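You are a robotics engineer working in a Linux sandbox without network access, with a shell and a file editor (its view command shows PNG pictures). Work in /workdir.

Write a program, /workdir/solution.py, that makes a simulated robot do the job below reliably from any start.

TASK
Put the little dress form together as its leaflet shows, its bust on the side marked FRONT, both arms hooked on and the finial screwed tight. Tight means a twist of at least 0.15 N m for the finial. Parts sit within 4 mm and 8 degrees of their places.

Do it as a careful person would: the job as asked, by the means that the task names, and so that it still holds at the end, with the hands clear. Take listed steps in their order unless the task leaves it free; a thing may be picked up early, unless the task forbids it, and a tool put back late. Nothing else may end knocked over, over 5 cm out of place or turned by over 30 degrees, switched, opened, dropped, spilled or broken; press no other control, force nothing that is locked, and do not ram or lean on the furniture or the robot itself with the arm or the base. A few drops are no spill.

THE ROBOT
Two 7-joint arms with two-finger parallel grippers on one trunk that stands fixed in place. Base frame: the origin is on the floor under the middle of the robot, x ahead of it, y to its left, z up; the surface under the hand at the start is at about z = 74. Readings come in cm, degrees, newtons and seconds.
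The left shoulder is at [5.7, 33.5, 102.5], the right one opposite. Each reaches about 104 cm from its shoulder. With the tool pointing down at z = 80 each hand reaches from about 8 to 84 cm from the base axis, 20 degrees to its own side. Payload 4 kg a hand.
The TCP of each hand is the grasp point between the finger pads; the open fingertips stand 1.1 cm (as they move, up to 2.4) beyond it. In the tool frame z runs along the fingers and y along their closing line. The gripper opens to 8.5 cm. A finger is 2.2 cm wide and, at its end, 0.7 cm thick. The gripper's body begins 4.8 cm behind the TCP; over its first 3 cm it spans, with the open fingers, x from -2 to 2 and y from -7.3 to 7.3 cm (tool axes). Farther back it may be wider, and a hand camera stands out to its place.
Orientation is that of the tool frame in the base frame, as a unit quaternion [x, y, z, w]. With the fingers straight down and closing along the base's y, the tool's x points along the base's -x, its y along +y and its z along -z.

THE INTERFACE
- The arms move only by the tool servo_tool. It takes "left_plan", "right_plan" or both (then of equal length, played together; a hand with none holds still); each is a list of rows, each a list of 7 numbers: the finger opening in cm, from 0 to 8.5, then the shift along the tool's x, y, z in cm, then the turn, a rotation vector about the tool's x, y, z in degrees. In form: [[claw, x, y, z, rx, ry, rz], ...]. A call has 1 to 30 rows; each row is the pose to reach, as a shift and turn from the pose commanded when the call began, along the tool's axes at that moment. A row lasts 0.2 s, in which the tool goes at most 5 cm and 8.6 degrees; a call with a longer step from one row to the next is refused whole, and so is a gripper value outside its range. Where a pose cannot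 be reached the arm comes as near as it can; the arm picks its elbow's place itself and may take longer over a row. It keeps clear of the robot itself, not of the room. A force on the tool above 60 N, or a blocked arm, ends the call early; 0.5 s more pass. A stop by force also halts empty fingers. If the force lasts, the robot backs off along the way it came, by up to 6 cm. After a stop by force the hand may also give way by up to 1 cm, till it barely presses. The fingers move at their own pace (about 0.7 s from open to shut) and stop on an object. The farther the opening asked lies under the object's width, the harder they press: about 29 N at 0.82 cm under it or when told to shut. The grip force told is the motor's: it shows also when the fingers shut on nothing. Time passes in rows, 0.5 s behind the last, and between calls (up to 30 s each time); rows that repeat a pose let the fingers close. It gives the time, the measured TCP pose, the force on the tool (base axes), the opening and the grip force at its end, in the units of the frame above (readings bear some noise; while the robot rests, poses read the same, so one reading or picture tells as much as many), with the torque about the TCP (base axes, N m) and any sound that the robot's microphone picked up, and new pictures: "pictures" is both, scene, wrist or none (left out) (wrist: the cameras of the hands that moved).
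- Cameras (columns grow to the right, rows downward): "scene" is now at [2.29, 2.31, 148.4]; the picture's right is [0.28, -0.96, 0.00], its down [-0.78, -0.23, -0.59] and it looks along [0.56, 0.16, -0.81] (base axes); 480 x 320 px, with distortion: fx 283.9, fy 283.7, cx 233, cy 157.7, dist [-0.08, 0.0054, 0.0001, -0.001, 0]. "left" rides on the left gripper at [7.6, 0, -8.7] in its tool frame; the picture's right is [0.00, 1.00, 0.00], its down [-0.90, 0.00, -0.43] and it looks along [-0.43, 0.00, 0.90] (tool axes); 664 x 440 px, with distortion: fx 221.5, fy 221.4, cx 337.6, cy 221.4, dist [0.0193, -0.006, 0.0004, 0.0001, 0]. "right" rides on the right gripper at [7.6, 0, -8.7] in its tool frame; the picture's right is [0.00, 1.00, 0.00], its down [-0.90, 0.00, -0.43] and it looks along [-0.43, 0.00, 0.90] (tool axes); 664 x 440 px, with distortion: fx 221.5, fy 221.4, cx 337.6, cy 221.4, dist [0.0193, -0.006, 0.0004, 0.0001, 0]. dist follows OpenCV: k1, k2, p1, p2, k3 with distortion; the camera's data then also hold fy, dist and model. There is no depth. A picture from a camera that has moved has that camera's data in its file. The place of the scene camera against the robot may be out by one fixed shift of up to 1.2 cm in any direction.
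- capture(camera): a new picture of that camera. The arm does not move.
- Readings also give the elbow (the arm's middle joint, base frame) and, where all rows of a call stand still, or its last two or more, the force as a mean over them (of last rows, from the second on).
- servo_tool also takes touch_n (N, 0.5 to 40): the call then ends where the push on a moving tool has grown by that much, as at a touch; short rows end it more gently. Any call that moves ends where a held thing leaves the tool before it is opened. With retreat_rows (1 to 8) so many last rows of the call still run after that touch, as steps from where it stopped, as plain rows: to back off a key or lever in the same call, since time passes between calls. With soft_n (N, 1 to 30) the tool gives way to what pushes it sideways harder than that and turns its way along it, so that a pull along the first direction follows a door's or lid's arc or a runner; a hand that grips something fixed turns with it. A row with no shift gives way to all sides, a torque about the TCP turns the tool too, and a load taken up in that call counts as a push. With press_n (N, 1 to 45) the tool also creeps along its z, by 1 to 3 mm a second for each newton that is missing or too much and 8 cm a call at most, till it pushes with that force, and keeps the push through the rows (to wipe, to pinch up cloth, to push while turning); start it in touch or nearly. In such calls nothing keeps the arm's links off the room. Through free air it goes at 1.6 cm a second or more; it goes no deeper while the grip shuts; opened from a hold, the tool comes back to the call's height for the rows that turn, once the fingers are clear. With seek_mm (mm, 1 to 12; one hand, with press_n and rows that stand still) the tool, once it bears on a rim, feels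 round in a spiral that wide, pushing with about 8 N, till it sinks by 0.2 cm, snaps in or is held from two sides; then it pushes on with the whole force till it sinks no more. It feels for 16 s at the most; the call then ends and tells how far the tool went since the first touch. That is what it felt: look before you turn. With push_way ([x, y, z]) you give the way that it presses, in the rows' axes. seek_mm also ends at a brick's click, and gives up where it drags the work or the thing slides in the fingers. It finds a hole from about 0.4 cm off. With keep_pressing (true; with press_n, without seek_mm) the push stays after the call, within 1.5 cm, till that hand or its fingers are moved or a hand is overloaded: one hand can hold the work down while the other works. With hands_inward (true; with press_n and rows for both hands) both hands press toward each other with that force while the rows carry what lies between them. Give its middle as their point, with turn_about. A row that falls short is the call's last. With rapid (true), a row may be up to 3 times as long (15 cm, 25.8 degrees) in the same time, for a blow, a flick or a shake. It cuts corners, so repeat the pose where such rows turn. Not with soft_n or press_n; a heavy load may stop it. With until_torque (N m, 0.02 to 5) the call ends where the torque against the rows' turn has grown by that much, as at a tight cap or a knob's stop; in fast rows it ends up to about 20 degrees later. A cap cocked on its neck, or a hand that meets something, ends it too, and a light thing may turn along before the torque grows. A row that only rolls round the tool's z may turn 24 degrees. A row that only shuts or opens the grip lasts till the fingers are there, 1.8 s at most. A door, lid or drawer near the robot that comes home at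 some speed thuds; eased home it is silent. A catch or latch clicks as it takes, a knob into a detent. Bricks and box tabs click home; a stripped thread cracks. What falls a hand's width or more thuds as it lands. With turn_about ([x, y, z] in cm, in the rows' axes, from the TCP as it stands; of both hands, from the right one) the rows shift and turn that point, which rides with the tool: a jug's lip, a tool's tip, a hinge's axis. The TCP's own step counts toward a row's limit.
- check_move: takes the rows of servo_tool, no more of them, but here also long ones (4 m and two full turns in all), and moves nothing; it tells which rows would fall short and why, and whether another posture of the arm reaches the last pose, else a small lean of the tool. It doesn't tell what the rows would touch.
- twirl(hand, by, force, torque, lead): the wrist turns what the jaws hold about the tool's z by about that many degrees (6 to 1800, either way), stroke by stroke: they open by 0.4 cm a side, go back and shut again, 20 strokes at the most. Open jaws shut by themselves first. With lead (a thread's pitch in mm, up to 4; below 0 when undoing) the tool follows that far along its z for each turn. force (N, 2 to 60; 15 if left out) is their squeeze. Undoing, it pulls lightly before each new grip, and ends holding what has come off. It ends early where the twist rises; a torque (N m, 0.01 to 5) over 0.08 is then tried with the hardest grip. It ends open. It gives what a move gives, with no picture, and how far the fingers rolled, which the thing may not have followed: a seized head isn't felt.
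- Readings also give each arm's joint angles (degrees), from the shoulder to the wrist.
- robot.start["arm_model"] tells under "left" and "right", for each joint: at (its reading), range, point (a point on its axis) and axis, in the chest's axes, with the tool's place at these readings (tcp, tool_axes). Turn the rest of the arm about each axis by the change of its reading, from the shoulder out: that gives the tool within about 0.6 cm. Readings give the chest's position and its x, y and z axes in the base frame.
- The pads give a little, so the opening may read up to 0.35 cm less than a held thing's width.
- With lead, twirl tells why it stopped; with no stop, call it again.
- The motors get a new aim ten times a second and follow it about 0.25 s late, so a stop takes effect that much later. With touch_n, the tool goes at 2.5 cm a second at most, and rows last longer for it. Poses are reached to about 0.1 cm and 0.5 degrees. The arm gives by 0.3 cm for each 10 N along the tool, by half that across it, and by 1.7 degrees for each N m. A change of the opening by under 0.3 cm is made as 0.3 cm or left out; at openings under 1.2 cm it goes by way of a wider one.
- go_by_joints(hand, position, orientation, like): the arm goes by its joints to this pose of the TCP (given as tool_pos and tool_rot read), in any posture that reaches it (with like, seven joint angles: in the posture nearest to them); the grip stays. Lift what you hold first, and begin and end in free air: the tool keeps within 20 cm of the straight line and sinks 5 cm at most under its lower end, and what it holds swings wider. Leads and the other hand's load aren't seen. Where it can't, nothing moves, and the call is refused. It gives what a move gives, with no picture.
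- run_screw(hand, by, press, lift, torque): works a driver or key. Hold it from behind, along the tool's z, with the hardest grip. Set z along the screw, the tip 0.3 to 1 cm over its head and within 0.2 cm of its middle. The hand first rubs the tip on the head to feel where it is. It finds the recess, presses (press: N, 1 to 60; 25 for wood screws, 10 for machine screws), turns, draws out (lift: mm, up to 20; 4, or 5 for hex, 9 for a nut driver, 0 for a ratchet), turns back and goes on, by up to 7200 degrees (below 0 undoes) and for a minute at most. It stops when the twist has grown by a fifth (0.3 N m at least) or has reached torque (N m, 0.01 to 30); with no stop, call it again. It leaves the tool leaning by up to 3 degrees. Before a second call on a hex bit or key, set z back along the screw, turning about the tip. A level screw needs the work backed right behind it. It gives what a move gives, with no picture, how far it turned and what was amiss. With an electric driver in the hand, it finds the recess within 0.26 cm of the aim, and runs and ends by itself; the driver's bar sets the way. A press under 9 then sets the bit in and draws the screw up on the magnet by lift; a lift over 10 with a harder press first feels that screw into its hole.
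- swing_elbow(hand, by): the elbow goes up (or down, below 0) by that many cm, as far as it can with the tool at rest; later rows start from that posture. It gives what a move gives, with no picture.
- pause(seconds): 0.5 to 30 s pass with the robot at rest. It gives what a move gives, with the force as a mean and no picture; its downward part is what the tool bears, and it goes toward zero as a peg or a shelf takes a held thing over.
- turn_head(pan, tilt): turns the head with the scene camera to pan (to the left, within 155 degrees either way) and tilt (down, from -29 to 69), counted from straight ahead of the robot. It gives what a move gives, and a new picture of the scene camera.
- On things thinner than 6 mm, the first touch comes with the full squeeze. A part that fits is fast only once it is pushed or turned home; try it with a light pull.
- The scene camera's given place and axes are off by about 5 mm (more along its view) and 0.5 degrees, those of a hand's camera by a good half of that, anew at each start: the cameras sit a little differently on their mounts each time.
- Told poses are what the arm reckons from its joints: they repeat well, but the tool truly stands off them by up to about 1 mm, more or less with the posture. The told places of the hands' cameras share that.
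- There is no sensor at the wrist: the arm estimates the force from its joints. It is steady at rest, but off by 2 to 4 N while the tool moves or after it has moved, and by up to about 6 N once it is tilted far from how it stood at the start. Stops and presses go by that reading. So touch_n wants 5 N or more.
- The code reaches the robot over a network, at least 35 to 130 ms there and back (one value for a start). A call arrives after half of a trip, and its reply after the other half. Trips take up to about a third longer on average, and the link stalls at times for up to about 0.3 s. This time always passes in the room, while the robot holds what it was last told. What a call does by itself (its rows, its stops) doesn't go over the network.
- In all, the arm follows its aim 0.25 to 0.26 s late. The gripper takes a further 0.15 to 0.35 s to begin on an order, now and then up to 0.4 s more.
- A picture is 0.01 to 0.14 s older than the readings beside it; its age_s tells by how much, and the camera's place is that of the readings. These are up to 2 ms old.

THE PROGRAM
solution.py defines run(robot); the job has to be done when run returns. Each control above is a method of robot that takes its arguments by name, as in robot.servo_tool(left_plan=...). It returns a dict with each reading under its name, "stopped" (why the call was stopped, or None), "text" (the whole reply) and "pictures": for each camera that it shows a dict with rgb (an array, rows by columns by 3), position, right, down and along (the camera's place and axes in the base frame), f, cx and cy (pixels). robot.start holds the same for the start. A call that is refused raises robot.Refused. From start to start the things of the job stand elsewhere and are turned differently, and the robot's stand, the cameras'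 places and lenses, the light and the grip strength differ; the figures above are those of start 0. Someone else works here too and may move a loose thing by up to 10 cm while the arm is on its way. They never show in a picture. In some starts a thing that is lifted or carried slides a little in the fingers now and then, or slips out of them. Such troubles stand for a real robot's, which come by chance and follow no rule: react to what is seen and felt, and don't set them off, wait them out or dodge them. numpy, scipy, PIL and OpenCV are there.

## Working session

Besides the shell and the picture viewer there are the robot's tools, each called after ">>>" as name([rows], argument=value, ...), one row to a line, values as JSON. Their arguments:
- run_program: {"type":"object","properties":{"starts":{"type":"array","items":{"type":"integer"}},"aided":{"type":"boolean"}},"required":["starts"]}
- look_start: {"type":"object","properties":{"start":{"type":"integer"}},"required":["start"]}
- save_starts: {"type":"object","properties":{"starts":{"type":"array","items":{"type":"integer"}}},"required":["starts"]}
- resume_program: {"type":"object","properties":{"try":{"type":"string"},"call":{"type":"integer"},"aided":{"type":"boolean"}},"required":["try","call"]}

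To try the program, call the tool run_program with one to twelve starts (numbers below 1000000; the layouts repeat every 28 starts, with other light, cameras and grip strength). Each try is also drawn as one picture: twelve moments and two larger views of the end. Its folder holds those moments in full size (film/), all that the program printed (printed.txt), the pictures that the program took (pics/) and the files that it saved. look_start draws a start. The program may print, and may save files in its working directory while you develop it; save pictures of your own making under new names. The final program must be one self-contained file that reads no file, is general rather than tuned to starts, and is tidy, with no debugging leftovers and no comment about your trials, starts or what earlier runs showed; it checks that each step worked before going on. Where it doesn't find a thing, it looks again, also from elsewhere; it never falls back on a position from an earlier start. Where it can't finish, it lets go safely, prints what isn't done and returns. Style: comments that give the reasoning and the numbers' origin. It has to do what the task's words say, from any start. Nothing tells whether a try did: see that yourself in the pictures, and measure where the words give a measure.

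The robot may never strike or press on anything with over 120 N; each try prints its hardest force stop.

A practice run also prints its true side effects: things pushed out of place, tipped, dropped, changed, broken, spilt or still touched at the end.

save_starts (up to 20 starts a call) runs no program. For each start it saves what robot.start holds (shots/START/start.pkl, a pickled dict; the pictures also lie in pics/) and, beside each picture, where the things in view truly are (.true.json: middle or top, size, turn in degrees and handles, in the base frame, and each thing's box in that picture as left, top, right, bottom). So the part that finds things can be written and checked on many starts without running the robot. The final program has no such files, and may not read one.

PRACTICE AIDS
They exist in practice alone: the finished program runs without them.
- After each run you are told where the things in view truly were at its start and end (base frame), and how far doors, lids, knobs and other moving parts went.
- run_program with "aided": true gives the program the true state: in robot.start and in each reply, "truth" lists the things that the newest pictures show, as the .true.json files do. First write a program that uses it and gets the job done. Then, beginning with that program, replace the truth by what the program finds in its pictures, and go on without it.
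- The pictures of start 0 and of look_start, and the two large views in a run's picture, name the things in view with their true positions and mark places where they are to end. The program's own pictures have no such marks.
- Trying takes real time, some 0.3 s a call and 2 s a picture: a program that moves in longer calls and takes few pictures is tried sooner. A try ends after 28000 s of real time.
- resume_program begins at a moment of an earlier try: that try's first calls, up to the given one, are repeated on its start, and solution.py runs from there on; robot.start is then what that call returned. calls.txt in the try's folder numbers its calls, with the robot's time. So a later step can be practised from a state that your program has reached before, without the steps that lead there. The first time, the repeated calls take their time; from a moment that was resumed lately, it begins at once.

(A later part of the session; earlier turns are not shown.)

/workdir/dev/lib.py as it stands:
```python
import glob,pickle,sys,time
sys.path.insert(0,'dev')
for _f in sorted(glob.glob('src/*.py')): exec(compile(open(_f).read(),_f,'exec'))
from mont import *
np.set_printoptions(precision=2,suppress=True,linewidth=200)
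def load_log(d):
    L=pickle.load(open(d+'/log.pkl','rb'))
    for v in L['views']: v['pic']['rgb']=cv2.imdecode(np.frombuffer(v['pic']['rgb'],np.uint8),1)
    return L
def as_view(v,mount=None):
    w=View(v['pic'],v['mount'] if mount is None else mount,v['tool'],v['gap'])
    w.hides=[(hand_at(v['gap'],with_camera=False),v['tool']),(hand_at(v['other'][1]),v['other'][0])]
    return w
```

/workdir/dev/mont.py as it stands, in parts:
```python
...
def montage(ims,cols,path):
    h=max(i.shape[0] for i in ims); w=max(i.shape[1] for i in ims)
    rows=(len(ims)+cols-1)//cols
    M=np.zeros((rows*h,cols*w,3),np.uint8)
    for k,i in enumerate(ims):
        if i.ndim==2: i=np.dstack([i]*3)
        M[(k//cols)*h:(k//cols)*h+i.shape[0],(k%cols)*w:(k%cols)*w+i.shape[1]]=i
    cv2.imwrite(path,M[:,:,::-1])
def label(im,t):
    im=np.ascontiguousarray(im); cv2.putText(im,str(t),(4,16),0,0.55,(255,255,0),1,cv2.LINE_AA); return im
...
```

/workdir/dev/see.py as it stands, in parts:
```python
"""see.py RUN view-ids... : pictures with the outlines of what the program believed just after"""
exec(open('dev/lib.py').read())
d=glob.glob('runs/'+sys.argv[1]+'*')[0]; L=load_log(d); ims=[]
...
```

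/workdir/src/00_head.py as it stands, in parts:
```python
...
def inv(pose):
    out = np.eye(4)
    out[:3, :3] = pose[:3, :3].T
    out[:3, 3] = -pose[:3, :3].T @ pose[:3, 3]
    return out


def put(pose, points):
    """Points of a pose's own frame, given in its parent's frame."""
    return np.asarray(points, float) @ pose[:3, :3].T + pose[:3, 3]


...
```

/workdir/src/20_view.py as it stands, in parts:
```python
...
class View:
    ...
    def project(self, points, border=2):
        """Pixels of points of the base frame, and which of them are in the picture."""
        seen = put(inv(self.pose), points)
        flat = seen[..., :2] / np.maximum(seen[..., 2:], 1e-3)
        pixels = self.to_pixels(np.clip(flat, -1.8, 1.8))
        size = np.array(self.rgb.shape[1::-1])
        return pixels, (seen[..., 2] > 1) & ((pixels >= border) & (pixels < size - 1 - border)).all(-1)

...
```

View /workdir/runs/013_start12/film.png

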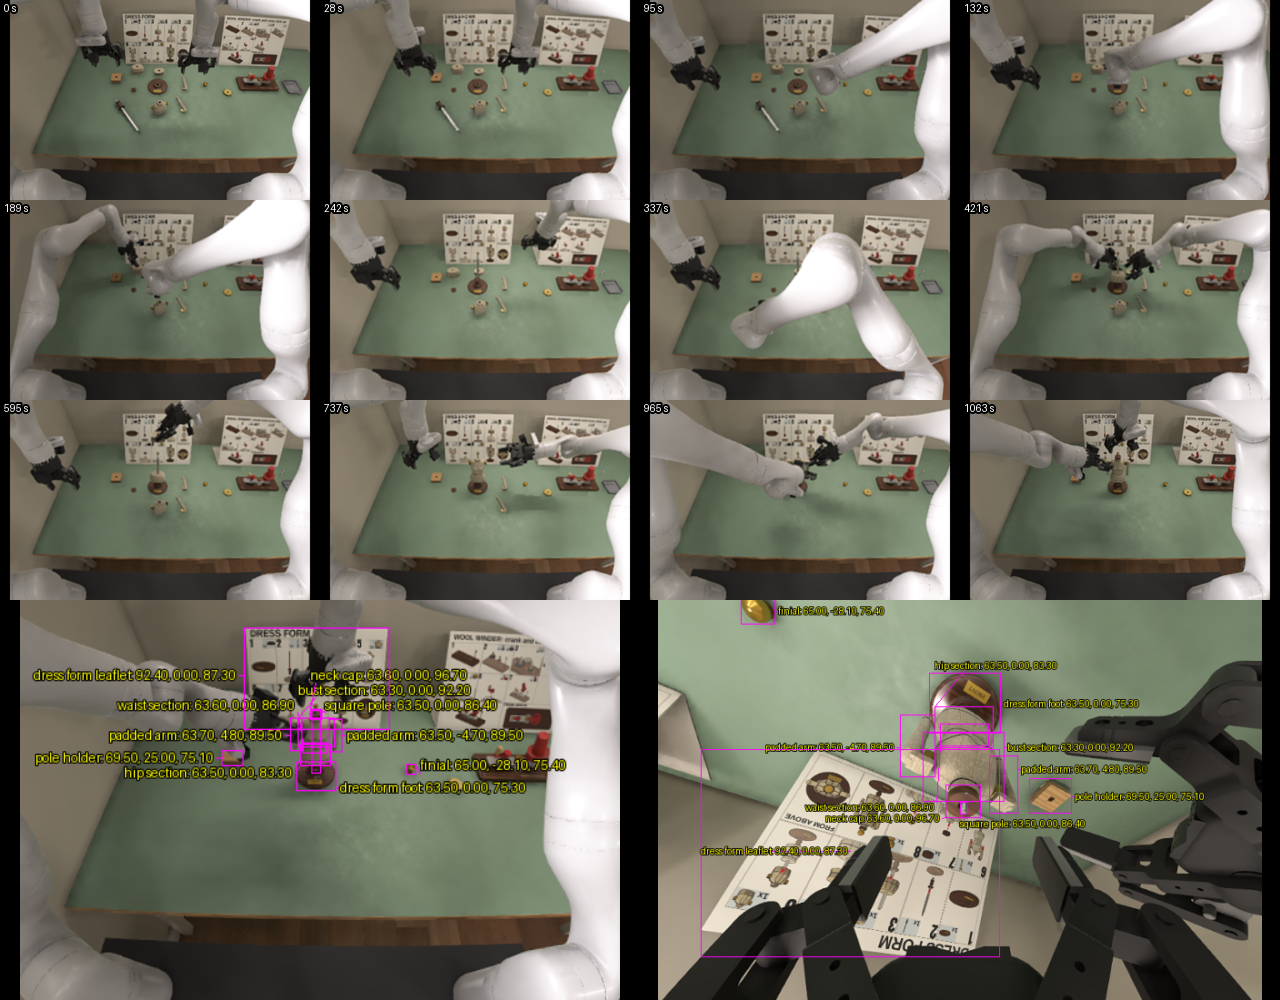

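```bash
cd /workdir && grep "arm 1" runs/013_start12/printed.txt | grep "in hand\|recheck" | cut -c1-200; python3 dev/see.py 013 9 10 11 12 14 15 z190,130,490,340
```

```text
  [317|v8] recheck arm 1: sup 0.90/133 ch [ 0.   -0.01  0.07 -0.16 -0.12  0.02] [ 66.11 -15.57  74.84] tilt 88.1 yaw -101.7 | err [0.01 0.03 0.14] true yaw -84.0 tilt 88
  [323|v9] in hand arm 1: sup 0.90/90 ch [ 0.03 -0.02 -0.13  0.09  0.26 -0.45] [ 66.15 -15.54  79.93] tilt 88.3 yaw -99.3 | err [ 0.15 -0.04  0.13] true yaw -84.0 tilt 88
  [332|v11] in hand arm 1: sup 0.79/146 ch [-0.06  0.03  0.03  0.05  0.14 -0.01] [49.92  1.07 83.62] tilt 71.2 yaw 90.2 | err [ 0.02 -0.03  0.02] true yaw 124.0 tilt 72
  [341|v13] in hand arm 1: sup 0.66/182 ch [ 0.08  0.01 -0.    0.56 -0.15  1.12] [49.99  1.11 83.56] tilt 70.4 yaw 88.5 | err [ 0.09  0.01 -0.04] true yaw 124.0 tilt 71
  [341|v13] in hand arm 1: sup 0.66/182 ch [ 0.09  0.01 -0.01  0.56 -0.18  1.14] [49.99  1.11 83.56] tilt 70.4 yaw 88.4 | err [ 0.09  0.01 -0.04] true yaw 124.0 tilt 71
  [351|v15] in hand arm 1: sup 0.85/156 ch [-0.14 -0.02 -0.03 -0.61 -0.27 -0.78] [63.44  5.03 93.35] tilt 1.1 yaw 0.6 | err [ 0.04  0.03 -0.05] true yaw 84.0 tilt 1
  [354|v17] in hand arm 1: sup 0.90/144 ch [-0.05 -0.01  0.02 -0.28  0.11 -0.15] [63.45  4.83 91.76] tilt 0.4 yaw 0.0 | err [-0.05  0.03 -0.04] true yaw 84.0 tilt 0
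```

View /workdir/pics/see.png

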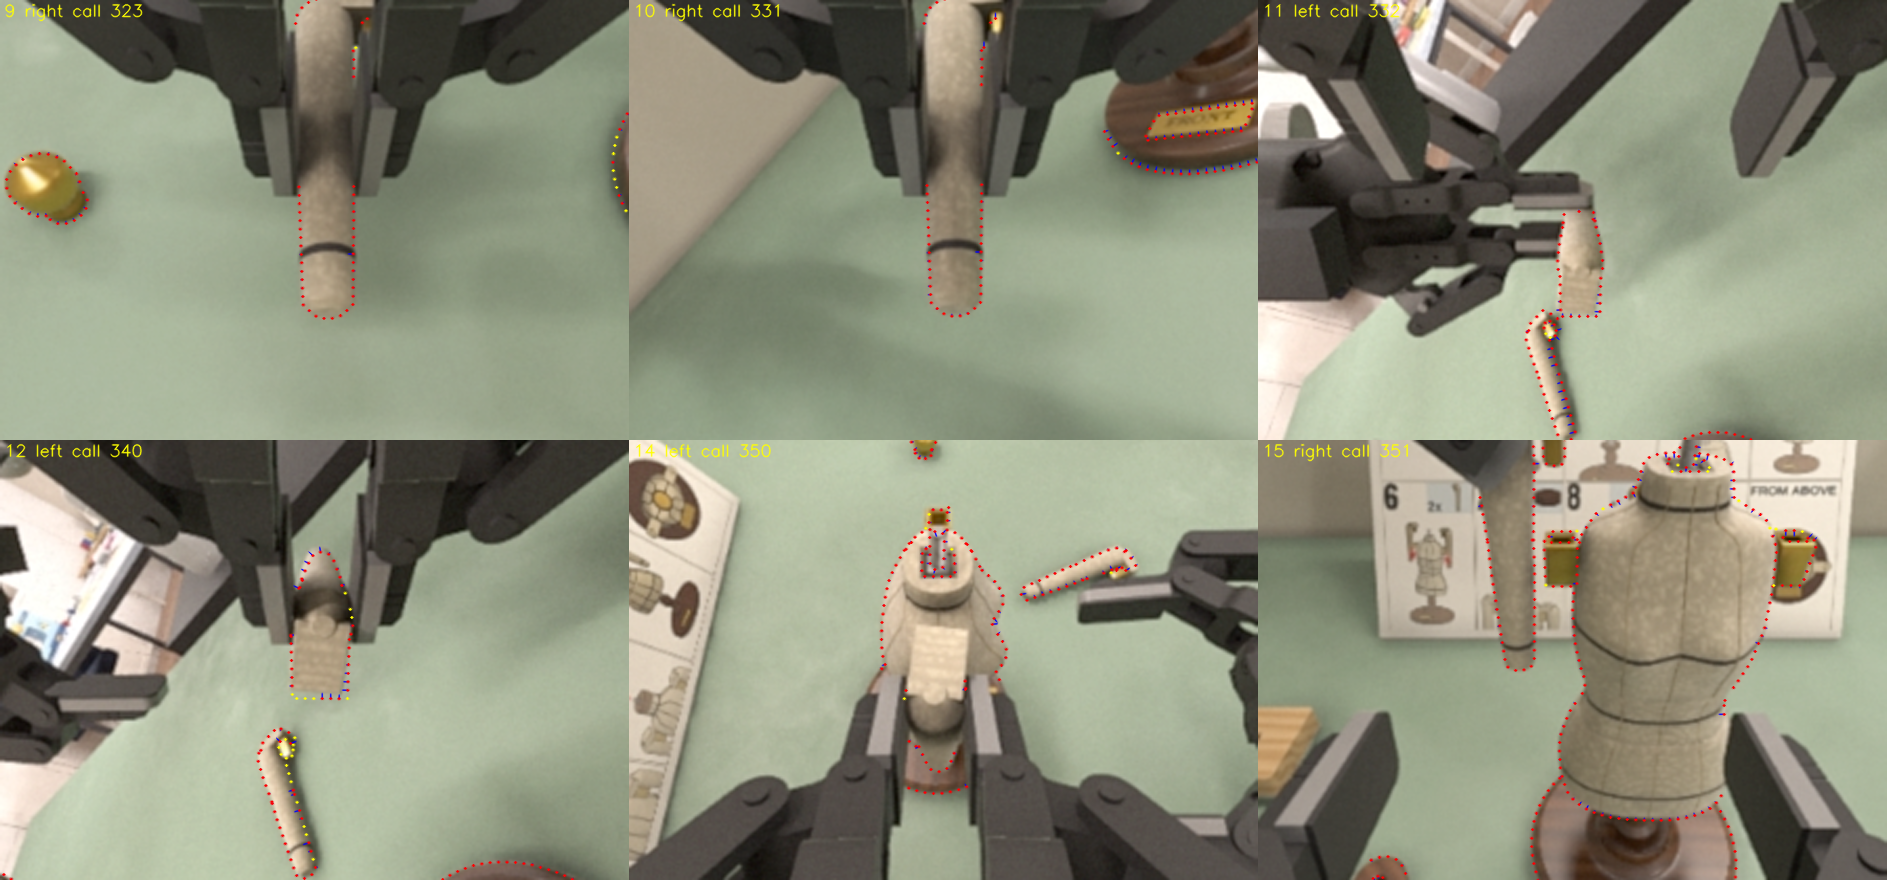

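```bash
cd /workdir && cat > t.py <<'E'
exec(open('dev/lib.py').read())
L=load_log('runs/013_start12'); ims=[]
for i in (8,11,12,14,15,19,20,23,24,26,27,33):
    v=L['views'][i]; w=as_view(v)
    P=[p for k,p in v['loads'] if k=='arm'] or [v['known']['arm 1' if i<20 else 'arm 2']]
    c=put(P[0],(0,.8,-.3)); px=w.project(c[None])[0][0]; r=int(221*2.6/put(inv(w.pose),c)[2])
    x,y=px.astype(int); sub=w.rgb[max(0,y-r):y+r,max(0,x-r):x+r]
    im=cv2.resize((255*(sub/255)**.8).astype(np.uint8),(440,440),interpolation=cv2.INTER_CUBIC)
    if v['tool'][2,0]<0: im=im[::-1,::-1]
    ims.append(label(im,i))
montage(ims,4,'pics/see.png')
E
python3 t.py; sed -n 1,109p dev/shapefit.py
```

```text
import sys,pickle; sys.path.insert(0,'dev')
from mont import montage,label
for f in('00_head','10_solid','20_view'): exec(open(f'src/{f}.py').read())
np.set_printoptions(precision=3,suppress=True,linewidth=170)
P0=dict(
 foot=[5.7,5.8,5.8,5.55,0.85,1.2,2.3,1.9,1.6,1.8,2.6,0.58,2.9,4.6,2.0],
 pole=[0.5,1.9,1.15,0.8,2.65,1.08,3.7,0.82,5.0,1.7,5.55,6.1,21.2,21.4,0.25,23.2,2.3],
 hip=[2.5,3.85,2.62,3.95,2.6,3.9,2.45,3.55,2.2,3.15,2.5,0.6,4.6],
 waist=[2.2,3.15,2.0,2.85,2.2,3.15,2.5,0.6,2.6],
 bust=[2.2,3.15,2.45,3.45,2.5,3.5,2.2,3.45,1.8,3.25,1.6,2.8,1.35,1.6,1.3,1.4,1.25,1.3,2.5,3.85,0.6,4.2,5.8,0.36,3.1,1.3,2.7,0.6,8.0],
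 arm=[1.55,0.9,0.88,0.75,0.72,0.63,0.58,0.4,0.3,1.35,0.55,0.85,0.9,1.0,-9.35,0.9],
 cap=[1.3,1.0,0.3],
 finial=[0.85,0.6,0.65,1.25,1.25,1.25,1.9,1.0,2.25,0.18,2.9],
 finger=[1.1,0.0,0.7,1.1,0.5])
def build(n,p):
    if n=='foot':
        return turned(WOOD,[(0,p[0]),(0.2,p[1]),(p[4],p[2]),(p[5],p[3])],count=48)+turned(WOOD,[(p[5],p[6]),(p[8],p[7]),(p[10],p[9])],[1])+hole(square(p[10],p[11]))+[(BRASS,box((p[12],p[13]),(-p[14],p[14]),(p[5],p[5]+.03)))]
    if n=='pole':
        return stack(STEEL,[square(0,p[0]-.15),square(.15,p[0]),square(p[1],p[0])])+turned(WOOD,[(p[1],p[2]),(p[16],p[2]),(p[4],p[3]),(p[6],p[5]),(p[8],p[7]),(p[10],p[9]),(p[11],p[9])],[2,4],24)+stack(STEEL,[square(p[11],p[0]),square(p[12],p[0]),square(p[13],p[0]-.2)])+turned(STEEL,[(p[13],p[14]),(p[15]-.2,p[14]),(p[15],.1)],count=12)
    if n=='hip': return stack(FABRIC,[ring(z,p[2*i],p[2*i+1],p[10]) for i,z in enumerate((0,1.0,2.0,3.3,p[12]))])+hole(square(p[12],p[11]))
    if n=='waist': return stack(FABRIC,[ring(z,p[2*i],p[2*i+1],p[6]) for i,z in enumerate((0,1.3,p[8]))],[1])+hole(square(p[8],p[7]))
    if n=='bust':
        o=stack(FABRIC,[ring(z,p[2*i],p[2*i+1],p[18] if i<6 else 2) for i,z in enumerate((0,1.4,2.7,4.2,5.5,6.3,7.0,7.3,p[28]))],[6])+hole(square(p[28],p[27]))
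        for s in(-1,1):
            o+=[(BRASS,box((-p[20],p[20]),(s*p[19]-p[20],s*p[19]+p[20]),(p[21],p[22])))]+hole(square(p[22],p[23])+[0,s*p[19],0])
            o+=[(FABRIC,np.vstack([ring(0,r*1.25,r,count=12)[:,[2,1,0]]+[x,s*p[25],p[26]] for x,r in((1.7,1.3),(p[24]-.35,.65),(p[24],.2))]))]
        return o
    if n=='arm':
        limb=[r+[0,p[0],0] for r in(ring(z,r,count=20) for z,r in((p[14],p[7]*.6),(p[14]+.25,p[7]+.1),(-8.3,p[6]),(-7,p[5]),(-5,p[4]),(-3.8,p[3]),(-1.5,p[2]),(0.15,p[1]),(p[15],.3)))]
        return stack(FABRIC,limb,[5])+[(FABRIC,np.vstack([box((-p[11],p[11]),(-p[10],p[0]),(0,p[12]-.1)),box((-.4,.4),(.4,.8),(p[13],))]))]+stack(BRASS,[square(-p[9],p[8]-.13),square(-p[9]+.18,p[8]),square(0,p[8])])
    if n=='cap': return turned(WOOD,[(0,p[0]),(p[1],p[0])])+hole(ring(p[1],p[2],count=16))
    if n=='finial': return turned(BRASS,[(0,p[0]),(.3,p[0]),(p[2],p[1]),(p[4],p[3]),(p[6],p[5]),(p[8],p[7]),(p[10],p[9])],[2])
    if n=='finger': return [(RUBBER,np.vstack([box((-p[0],p[0]),(s*(4.265+p[1]),s*(4.265+p[1]+p[2])),(p[3]-3.75,p[3]-.3)),box((-p[0]+.15,p[0]-.15),(s*(4.265+p[1]),s*(4.265+p[1]+p[4])),(p[3],))])) for s in(-1,1)]
def lying(c,yaw,tilt): return shift(*c)@turn(z=yaw)@turn(x=tilt)
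objs=[['foot',shift(63.5,0,74)@turn(z=180)],['hip',shift(76,12.6,74)@turn(z=9)],['waist',shift(74.6,-.9,74)@turn(z=13)],
 ['bust',shift(47.8,-1.1,74)@turn(z=20)@shift(x=-.3)],['cap',shift(60.9,13.8,74)],['finial',shift(65,-28.1,74)],
 ['pole',lying([43.4,15.4,75.3],-52,95)@shift(z=-11.6)],
 ['arm',lying([51,-12.4,74.7],-66,88)@turn(z=-90)@shift(0,-.95,4.2)],['arm',lying([66.1,-15.6,74.7],-84,88)@turn(z=-90)@shift(0,-.95,4.2)]]
mounts={'left':np.zeros(6),'right':np.zeros(6)}
views=[]
for r in('005','008'):
    for s in pickle.load(open(f'runs/{r}_start12/shots.pkl','rb')):
        v=View(s,mounts[s['cam']]); v.hand=s['cam']; v.own=np.zeros(6); v.told0=v.told.copy(); views.append(v)
        if 'tool' in s:
            T=shift(*s['tool'][0]); T[:3,:3]=s['tool'][1]; v.tool=T
CAM={h:from_six(np.mean([six(inv(v.tool)@v.told) for v in views if v.tool is not None and v.hand==h],0)) for h in mounts}
for h in mounts: print(h,six(CAM[h]),np.std([six(inv(v.tool)@v.told) for v in views if v.tool is not None and v.hand==h],0))
P={k:np.array(v,float) for k,v in P0.items()}
knuckles=Solid([(RUBBER,box((-2,2),(-7.3,7.3),(-8,-2.4)))]+[(RUBBER,box((-.9,.9),(s*4.9,s*5.6),(-2.6,.5))) for s in(-1,1)])
def solve(reach,shape):
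    S={n:Solid(build(n,P[n])) for n in P}
    idx={};N=0
    def add(k,n):
        nonlocal N; idx[k]=slice(N,N+n); N+=n
    for n in P: add(n,len(P[n]))
    for i in range(len(objs)): add(('o',i),6)
    for h in mounts: add(h,6)
    for i in range(len(views)): add(('v',i),6)
    H=np.zeros((N,N)); g=np.zeros(N); stat={}
    DV={n:[[(b[1]-a[1])/1e-3 for a,b in zip(build(n,P[n]),build(n,P[n]+1e-3*e))] for e in np.eye(len(P[n]))] for n in P}
    for vi,v in enumerate(views):
        tool=v.told@inv(CAM[v.hand]); v.draw=[]
        allo=[(n,T) for n,T in objs]+[('finger',tool)]
        for oi,(n,T) in enumerate(allo):
            c=put(inv(v.pose)@T,S[n].middle)
            if n!='finger' and (c[2]<3 or np.linalg.norm(c)>30): continue
            v.hides=[(knuckles,tool)]
            f=outline(v,S[n],T,[(S[m],U) for j,(m,U) in enumerate(allo) if j!=oi])
            if len(f)<5: continue
            X=put(T,f[:,:3]); u=v.project(X)[0]; off,w=find_edges(v,u,f[:,3:5],f[:,5],reach)
            v.draw.append((u,u+f[:,3:5]*off[:,None],w))
            Y=put(inv(v.pose),X); nn=f[:,3:5]
            gc=v.focus[0]*np.c_[nn/Y[:,2:],-(nn*Y[:,:2]).sum(1)/Y[:,2]**2]
            go=gc@v.pose[:3,:3].T@T[:3,:3]
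            Jc=-np.c_[gc,np.radians(np.cross(Y,gc))]
            cols=[np.arange(N)[idx[v.hand]]]; J=[Jc]
            if n!='finger':
                J+=[np.c_[go,np.radians(np.cross(f[:,:3],go))],Jc]; cols+=[np.arange(N)[idx[('o',oi)]],np.arange(N)[idx[('v',vi)]]]
            Js=np.zeros((len(f),len(P[n])))
            for k in np.unique(f[:,6]).astype(int):
                r=f[:,6]==k; a=f[r,7].astype(int); b=f[r,8].astype(int); t=f[r,9:10]
                for j in range(len(P[n])): Js[r,j]=((DV[n][j][k][a]*(1-t)+DV[n][j][k][b]*t)*go[r]).sum(1)
            J=np.hstack(J+[Js]); cols=np.concatenate(cols+[np.arange(N)[idx[n]]])
            W=w/(1+(off/(reach*.22))**2)**2*(0.1 if n=='finger' else 1)
            H[np.ix_(cols,cols)]+=J.T@(J*W[:,None]); g[cols]+=J.T@(W*off)
            stat.setdefault(n,[]).extend(abs(off[w>.5]))
    def prior(k,sig,cur):
        i=np.arange(N)[idx[k]]; w=1/np.asarray(sig,float)**2*np.ones(len(i)); H[i,i]+=w; g[i]-=w*cur
    for n in P: prior(n,0.05 if shape else 1e-4,P[n]-P0[n])
    prior('finger',[1e-3,1,1,1,1],P['finger']-P0['finger'])
    for n,j in(('foot',10),('hip',12),('waist',8),('bust',28),('pole',15),('cap',1),('finial',10)):
        s=np.full(len(P[n]),10.); s[j]=.003; prior(n,s,P[n]-P0[n])
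    for h in mounts: prior(h,[.3]*3+[.4]*3,mounts[h])
    for i,v in enumerate(views): prior(('v',i),[.02]*3+[.05]*3,v.own)
    for i,(n,T) in enumerate(objs):
        if n in('pole','arm'): prior(('o',i),[1,1,1,3,3,1],0)
        else: prior(('o',i),[1,1,.03,.01,.01,3],np.r_[0,0,T[2,3]-74,0,0,0])
    d=np.linalg.solve(H,g)
    for n in P: P[n]+=d[idx[n]]
    for h in mounts: mounts[h]+=d[idx[h]]
    for i,v in enumerate(views): v.own+=d[idx[('v',i)]]; v.told=v.told0@from_six(v.own)
    for i,o in enumerate(objs): o[1]=o[1]@from_six(d[idx[('o',i)]])
    print(reach,{k:round(float(np.median(x)),2) for k,x in stat.items()},mounts)
if __name__=='__main__':
    for reach,shape in((10,0),(10,0),(8,0),(6,0),(5,1),(4,1),(4,1),(3,1),(3,1),(3,1),(2,1),(2,1)): solve(reach,shape)
    for n in P: print(n,P[n].round(2).tolist())
    for n,T in objs: print(n,T[:3,3],T[:3,2],T[:3,0])
    print(np.std([v.own for v in views],0))
    pickle.dump([(v.rgb.astype(np.uint8),v.draw) for v in views],open('dev/draw.pkl','wb'))
```

View /workdir/pics/see.png

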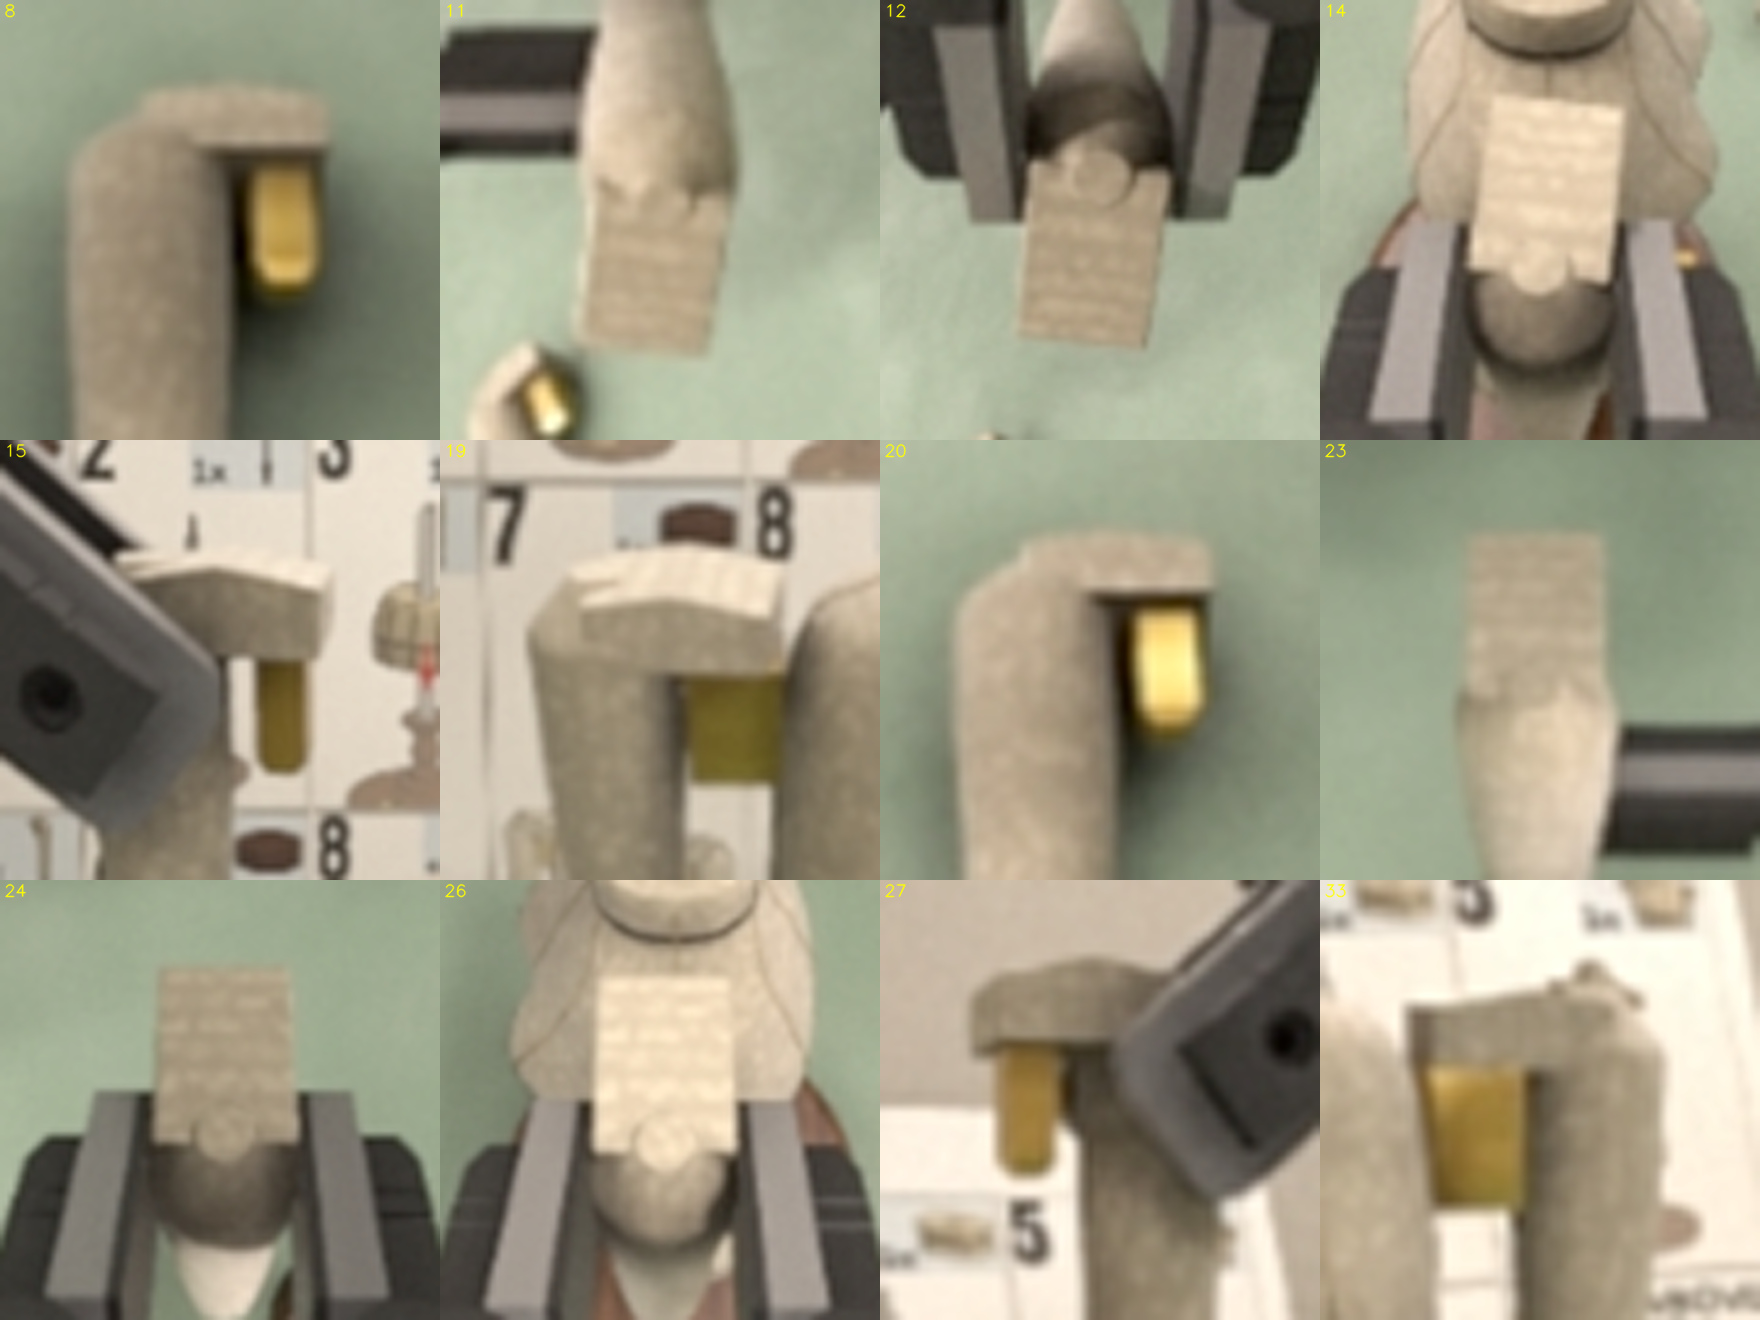

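```bash
cd /workdir; ls; wc -l src/*.py dev/*.py; cat mk.sh; cat src/00_head.py src/10_solid.py src/12_hand.py
```

```text
dev
mk.sh
pics
runs
shots
solution.py
src
start0
t.py
tab.py
    95 src/00_head.py
    99 src/10_solid.py
    42 src/12_hand.py
   145 src/14_kit.py
   174 src/20_view.py
    99 src/22_fit.py
   167 src/24_survey.py
    94 src/30_chain.py
   277 src/40_rig.py
   162 src/50_eyes.py
   226 src/60_plan.py
   170 src/70_work.py
    41 dev/base.py
     2 dev/ed.py
    81 dev/hooks.py
    88 dev/kin.py
    13 dev/lib.py
    23 dev/mont.py
    21 dev/see.py
   109 dev/shapefit.py
    11 dev/t_main.py
     7 dev/t_survey.py
    19 dev/tools.py
  2165 total
#!/bin/bash
# mk.sh test-file "RESUME=None;UPTO=8"
cd /workdir; (cat src/*.py dev/hooks.py; echo "$2"; cat dev/$1) > solution.py; python3 -c "import ast;ast.parse(open('solution.py').read())"
import functools
import itertools
from collections import namedtuple

import cv2
import numpy as np
from scipy import ndimage
from scipy.spatial import ConvexHull, cKDTree
from scipy.spatial.transform import Rotation

HANDS = ("left", "right")
OTHER = {"left": "right", "right": "left"}
SIDE = {"left": 1.0, "right": -1.0}
UP = np.array([0.0, 0.0, 1.0])


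class Trouble(Exception):
    """A step did not work out; the text says what was seen or felt."""


# ---------------------------------------------------------------- poses
# A pose is a 4 x 4 matrix. Lengths are in cm and angles in degrees throughout.

def unit(v):
    return np.asarray(v, float) / np.linalg.norm(v)


def shift(x=0.0, y=0.0, z=0.0):
    pose = np.eye(4)
    pose[:3, 3] = x, y, z
    return pose


def turn(x=0.0, y=0.0, z=0.0):
    """The pose that turns by this rotation vector."""
    pose = np.eye(4)
    pose[:3, :3] = Rotation.from_rotvec([x, y, z], degrees=True).as_matrix()
    return pose


def inv(pose):
    out = np.eye(4)
    out[:3, :3] = pose[:3, :3].T
    out[:3, 3] = -pose[:3, :3].T @ pose[:3, 3]
    return out


def put(pose, points):
    """Points of a pose's own frame, given in its parent's frame."""
    return np.asarray(points, float) @ pose[:3, :3].T + pose[:3, 3]


def placed(pose, point):
    """The same axes at another place."""
    out = pose.copy()
    out[:3, 3] = point
    return out


def six(pose):
    """Shift and rotation vector of a pose."""
    return np.r_[pose[:3, 3], Rotation.from_matrix(pose[:3, :3]).as_rotvec(degrees=True)]


def from_six(v):
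    return shift(*v[:3]) @ turn(*v[3:])


def clean(pose):
    """A pose rid of rounding errors, which would grow each time that it is fitted anew."""
    return from_six(six(pose))


def gap(a, b):
    """Distance and angle between two poses."""
    d = six(inv(a) @ b)
    return np.linalg.norm(d[:3]), np.linalg.norm(d[3:])


def angle(u, v):
    return np.degrees(np.arccos(np.clip(unit(u) @ unit(v), -1, 1)))


def heading(v):
    return np.degrees(np.arctan2(v[1], v[0]))


def lean(head, tilt, flip=False):
    """Tool axes: fingers `tilt` off straight down, pointing towards `head`, closing level.

    The hand's camera is on the underside, or with `flip` on the upper side.
    """
    return turn(z=head) @ turn(y=180.0 - tilt) @ turn(z=180.0 * flip)


# ---------------------------------------------------------------- shapes

FABRIC, WOOD, BRASS, STEEL, DARK, RUBBER, CLOTH = range(7)


class Solid:
    """A thing made of convex pieces, each given as (material, corner points)."""

    def __init__(self, pieces):
        self.pieces = [(material, np.asarray(points, float)) for material, points in pieces]
        self.materials, self.corners = zip(*self.pieces)
        self.planes = [np.unique(ConvexHull(c).equations.round(5), axis=0) for c in self.corners]
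        self.centres = np.array([(c.max(0) + c.min(0)) / 2 for c in self.corners])
        self.radii = np.array([np.linalg.norm(c - m, axis=1).max()
                               for c, m in zip(self.corners, self.centres)])
        self.points = np.vstack(self.corners)
        self.middle = (self.points.max(0) + self.points.min(0)) / 2
        self.radius = np.linalg.norm(self.points - self.middle, axis=1).max()

    def distance(self, points, far=5.0, material=None):
        """A lower bound of each point's distance from it (below 0: inside), `far` at the most."""
        out = np.full(len(points), far)
        rows = np.flatnonzero(((points - self.middle) ** 2).sum(1) < (self.radius + far) ** 2)
        points = points[rows]
        for k, planes in enumerate(self.planes):
            near = ((points - self.centres[k]) ** 2).sum(1) < (self.radii[k] + far) ** 2
            if near.any() and material in (None, self.materials[k]):
                d = (points[near] @ planes[:, :3].T + planes[:, 3]).max(1)
                out[rows[near]] = np.minimum(out[rows[near]], d)
        return out

    def hit(self, origin, rays):
        """How far along each unit ray it is first met (inf: never), and in which material."""
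        depth = np.full(len(rays), np.inf)
        material = np.full(len(rays), -1)
        to = self.centres - origin
        near = (to ** 2).sum(1) - (rays @ to.T) ** 2 < self.radii ** 2
        for k in np.flatnonzero(near.any(0)):
            rows = np.flatnonzero(near[:, k])
            normals, offsets = self.planes[k][:, :3], self.planes[k][:, 3]
            slope = rays[rows] @ normals.T
            t = -(normals @ origin + offsets) / np.where(np.abs(slope) < 1e-9, 1e-9, slope)
            enter = np.where(slope <= -1e-9, t, -np.inf).max(1)
            leave = np.where(slope > -1e-9, t, np.inf).min(1)
            first = (enter < leave) & (enter > 0) & (enter < depth[rows])
            depth[rows[first]] = enter[first]
            material[rows[first]] = self.materials[k]
        return depth, material

    def skin(self):
        """Points all over its surface: 0.4 cm apart on a part, 0.8 cm on anything larger."""
        pitch, points = 0.4 if self.radius < 12.5 else 0.8, []
        for corners in self.corners:
            for a, b, c in corners[ConvexHull(corners).simplices]:
                n = int(max(map(np.linalg.norm, (a - b, b - c, c - a))) / pitch) + 1
                i, j = np.triu_indices(n + 1)
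                points.append(a + np.outer(i / n, b - a) + np.outer(1 - j / n, c - a))
        points = np.vstack(points)
        return points[np.unique(np.round(points / pitch), axis=0, return_index=True)[1]]


def skins(things):
    """Points all over these (solid, pose) pairs."""
    return np.vstack([np.zeros((0, 3))] + [put(pose, solid.skin) for solid, pose in things])


def box(x, y, z):
    """Corners of a box, from the two ends along each axis."""
    return np.array(list(itertools.product(x, y, z)), float)


def ring(z, rx, ry=None, power=2.0, count=32):
    """A level circle or superellipse."""
    t = np.arange(count) * 2 * np.pi / count
    x, y = (np.sign(w) * np.abs(w) ** (2 / power) for w in (np.cos(t), np.sin(t)))
    return np.c_[rx * x, (rx if ry is None else ry) * y, np.full(count, z)]


def square(z, half):
    return box((-half, half), (-half, half), (z,))


def stack(material, rings, breaks=()):
    """Pieces through a row of rings, cut at `breaks`, where the outline bends inwards."""
    cuts = [0, *breaks, len(rings) - 1]
    return [(material, np.vstack(rings[a:b + 1])) for a, b in zip(cuts, cuts[1:])]


def turned(material, profile, breaks=(), count=32):
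    """A body of revolution, from its (height, radius) pairs."""
    return stack(material, [ring(z, r, count=count) for z, r in profile], breaks)


def hole(outline):
    """The dark mouth of a hole, as a film on the face that it is in."""
    return [(DARK, np.vstack([outline - 0.004 * UP, outline + 0.004 * UP]))]


# ---------------------------------------------------------------- the hand

PAD = 1.1       # half a finger's width
OPEN = 8.5


def fingertip(opening):
    """How far the tips stand beyond the TCP: they swing on 5.7 cm links, from 1.1 (open) to 2.4."""
    return 2.42 - 5.5 * (1 - np.sqrt(1 - ((opening / 2 - 0.48) / 5.715) ** 2))


def pads(opening):
    tip, half = fingertip(opening), opening / 2
    return [(RUBBER, np.vstack([box((-PAD, PAD), (s * half, s * (half + 0.7)), (tip - 3.75, tip - 0.3)),
                                box((-0.95, 0.95), (s * half, s * (half + 0.5)), (tip,))])) for s in (-1, 1)]


@functools.lru_cache(maxsize=None)
def hand_shape(opening, with_pads=True, with_camera=True):
    """The hand in its tool frame, as measured in side views taken by the other hand."""
    tip, half = fingertip(opening), opening / 2
    pieces = [box((-2, 2), (-2, 2), (-4.8,)), box((-2, 2), (-4.1, 4.1), (-8, -10))]
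    pieces = [np.vstack(pieces), box((-5.2, -3), (-1.8, 1.8), (-11.8, -8.2)),
              np.vstack([ring(-9.9, 3.8, count=12), ring(-22, 3.9, count=12)])]
    if with_camera:
        pieces += [np.vstack([box((6.3, 9.5), (-1.5, 1.5), (-9.2, -10.6)), box((7, 8.6), (-1.5, 1.5), (-8.2, -11.4)),
                              box((3.5,), (-0.6, 0.6), (-12.3,))]), box((3.5, 7.6), (-4.7, 4.7), (-16.5, -12.8))]
    for s in (-1, 1):
        backing = box((-0.95, 0.95), (s * (half + 0.6), s * (half + 1.25)), (tip - 3.75, tip - 0.6))
        joint = box((-1.75, 1.75), (s * (half + 0.15), s * (half + 1.5)), (tip - 5.0, tip - 3.8))
        corner = box((-1.5, 1.5), (s * (half + 3.0),), (tip - 5.5, tip - 4.3))
        knuckle = box((-1.95, 1.95), (s * 0.7, s * 2.0), (-7.9,))
        elbow = box((-1.5, 1.5), (s * 3.5, s * 6.7), (-6.3 - 0.2 * opening, -7.0 - 0.25 * opening))
        pieces += [backing, np.vstack([joint, corner]), np.vstack([joint * (1.1, 1, 1), knuckle]),
                   np.vstack([corner, corner - (0, s * 1.2, 0), elbow])]
    return Solid([(RUBBER, p) for p in pieces] + (pads(opening) if with_pads else []))


def hand_at(opening, **kinds):
    return hand_shape(round(float(np.clip(opening, 0, OPEN + 0.1)), 1), **kinds)
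```

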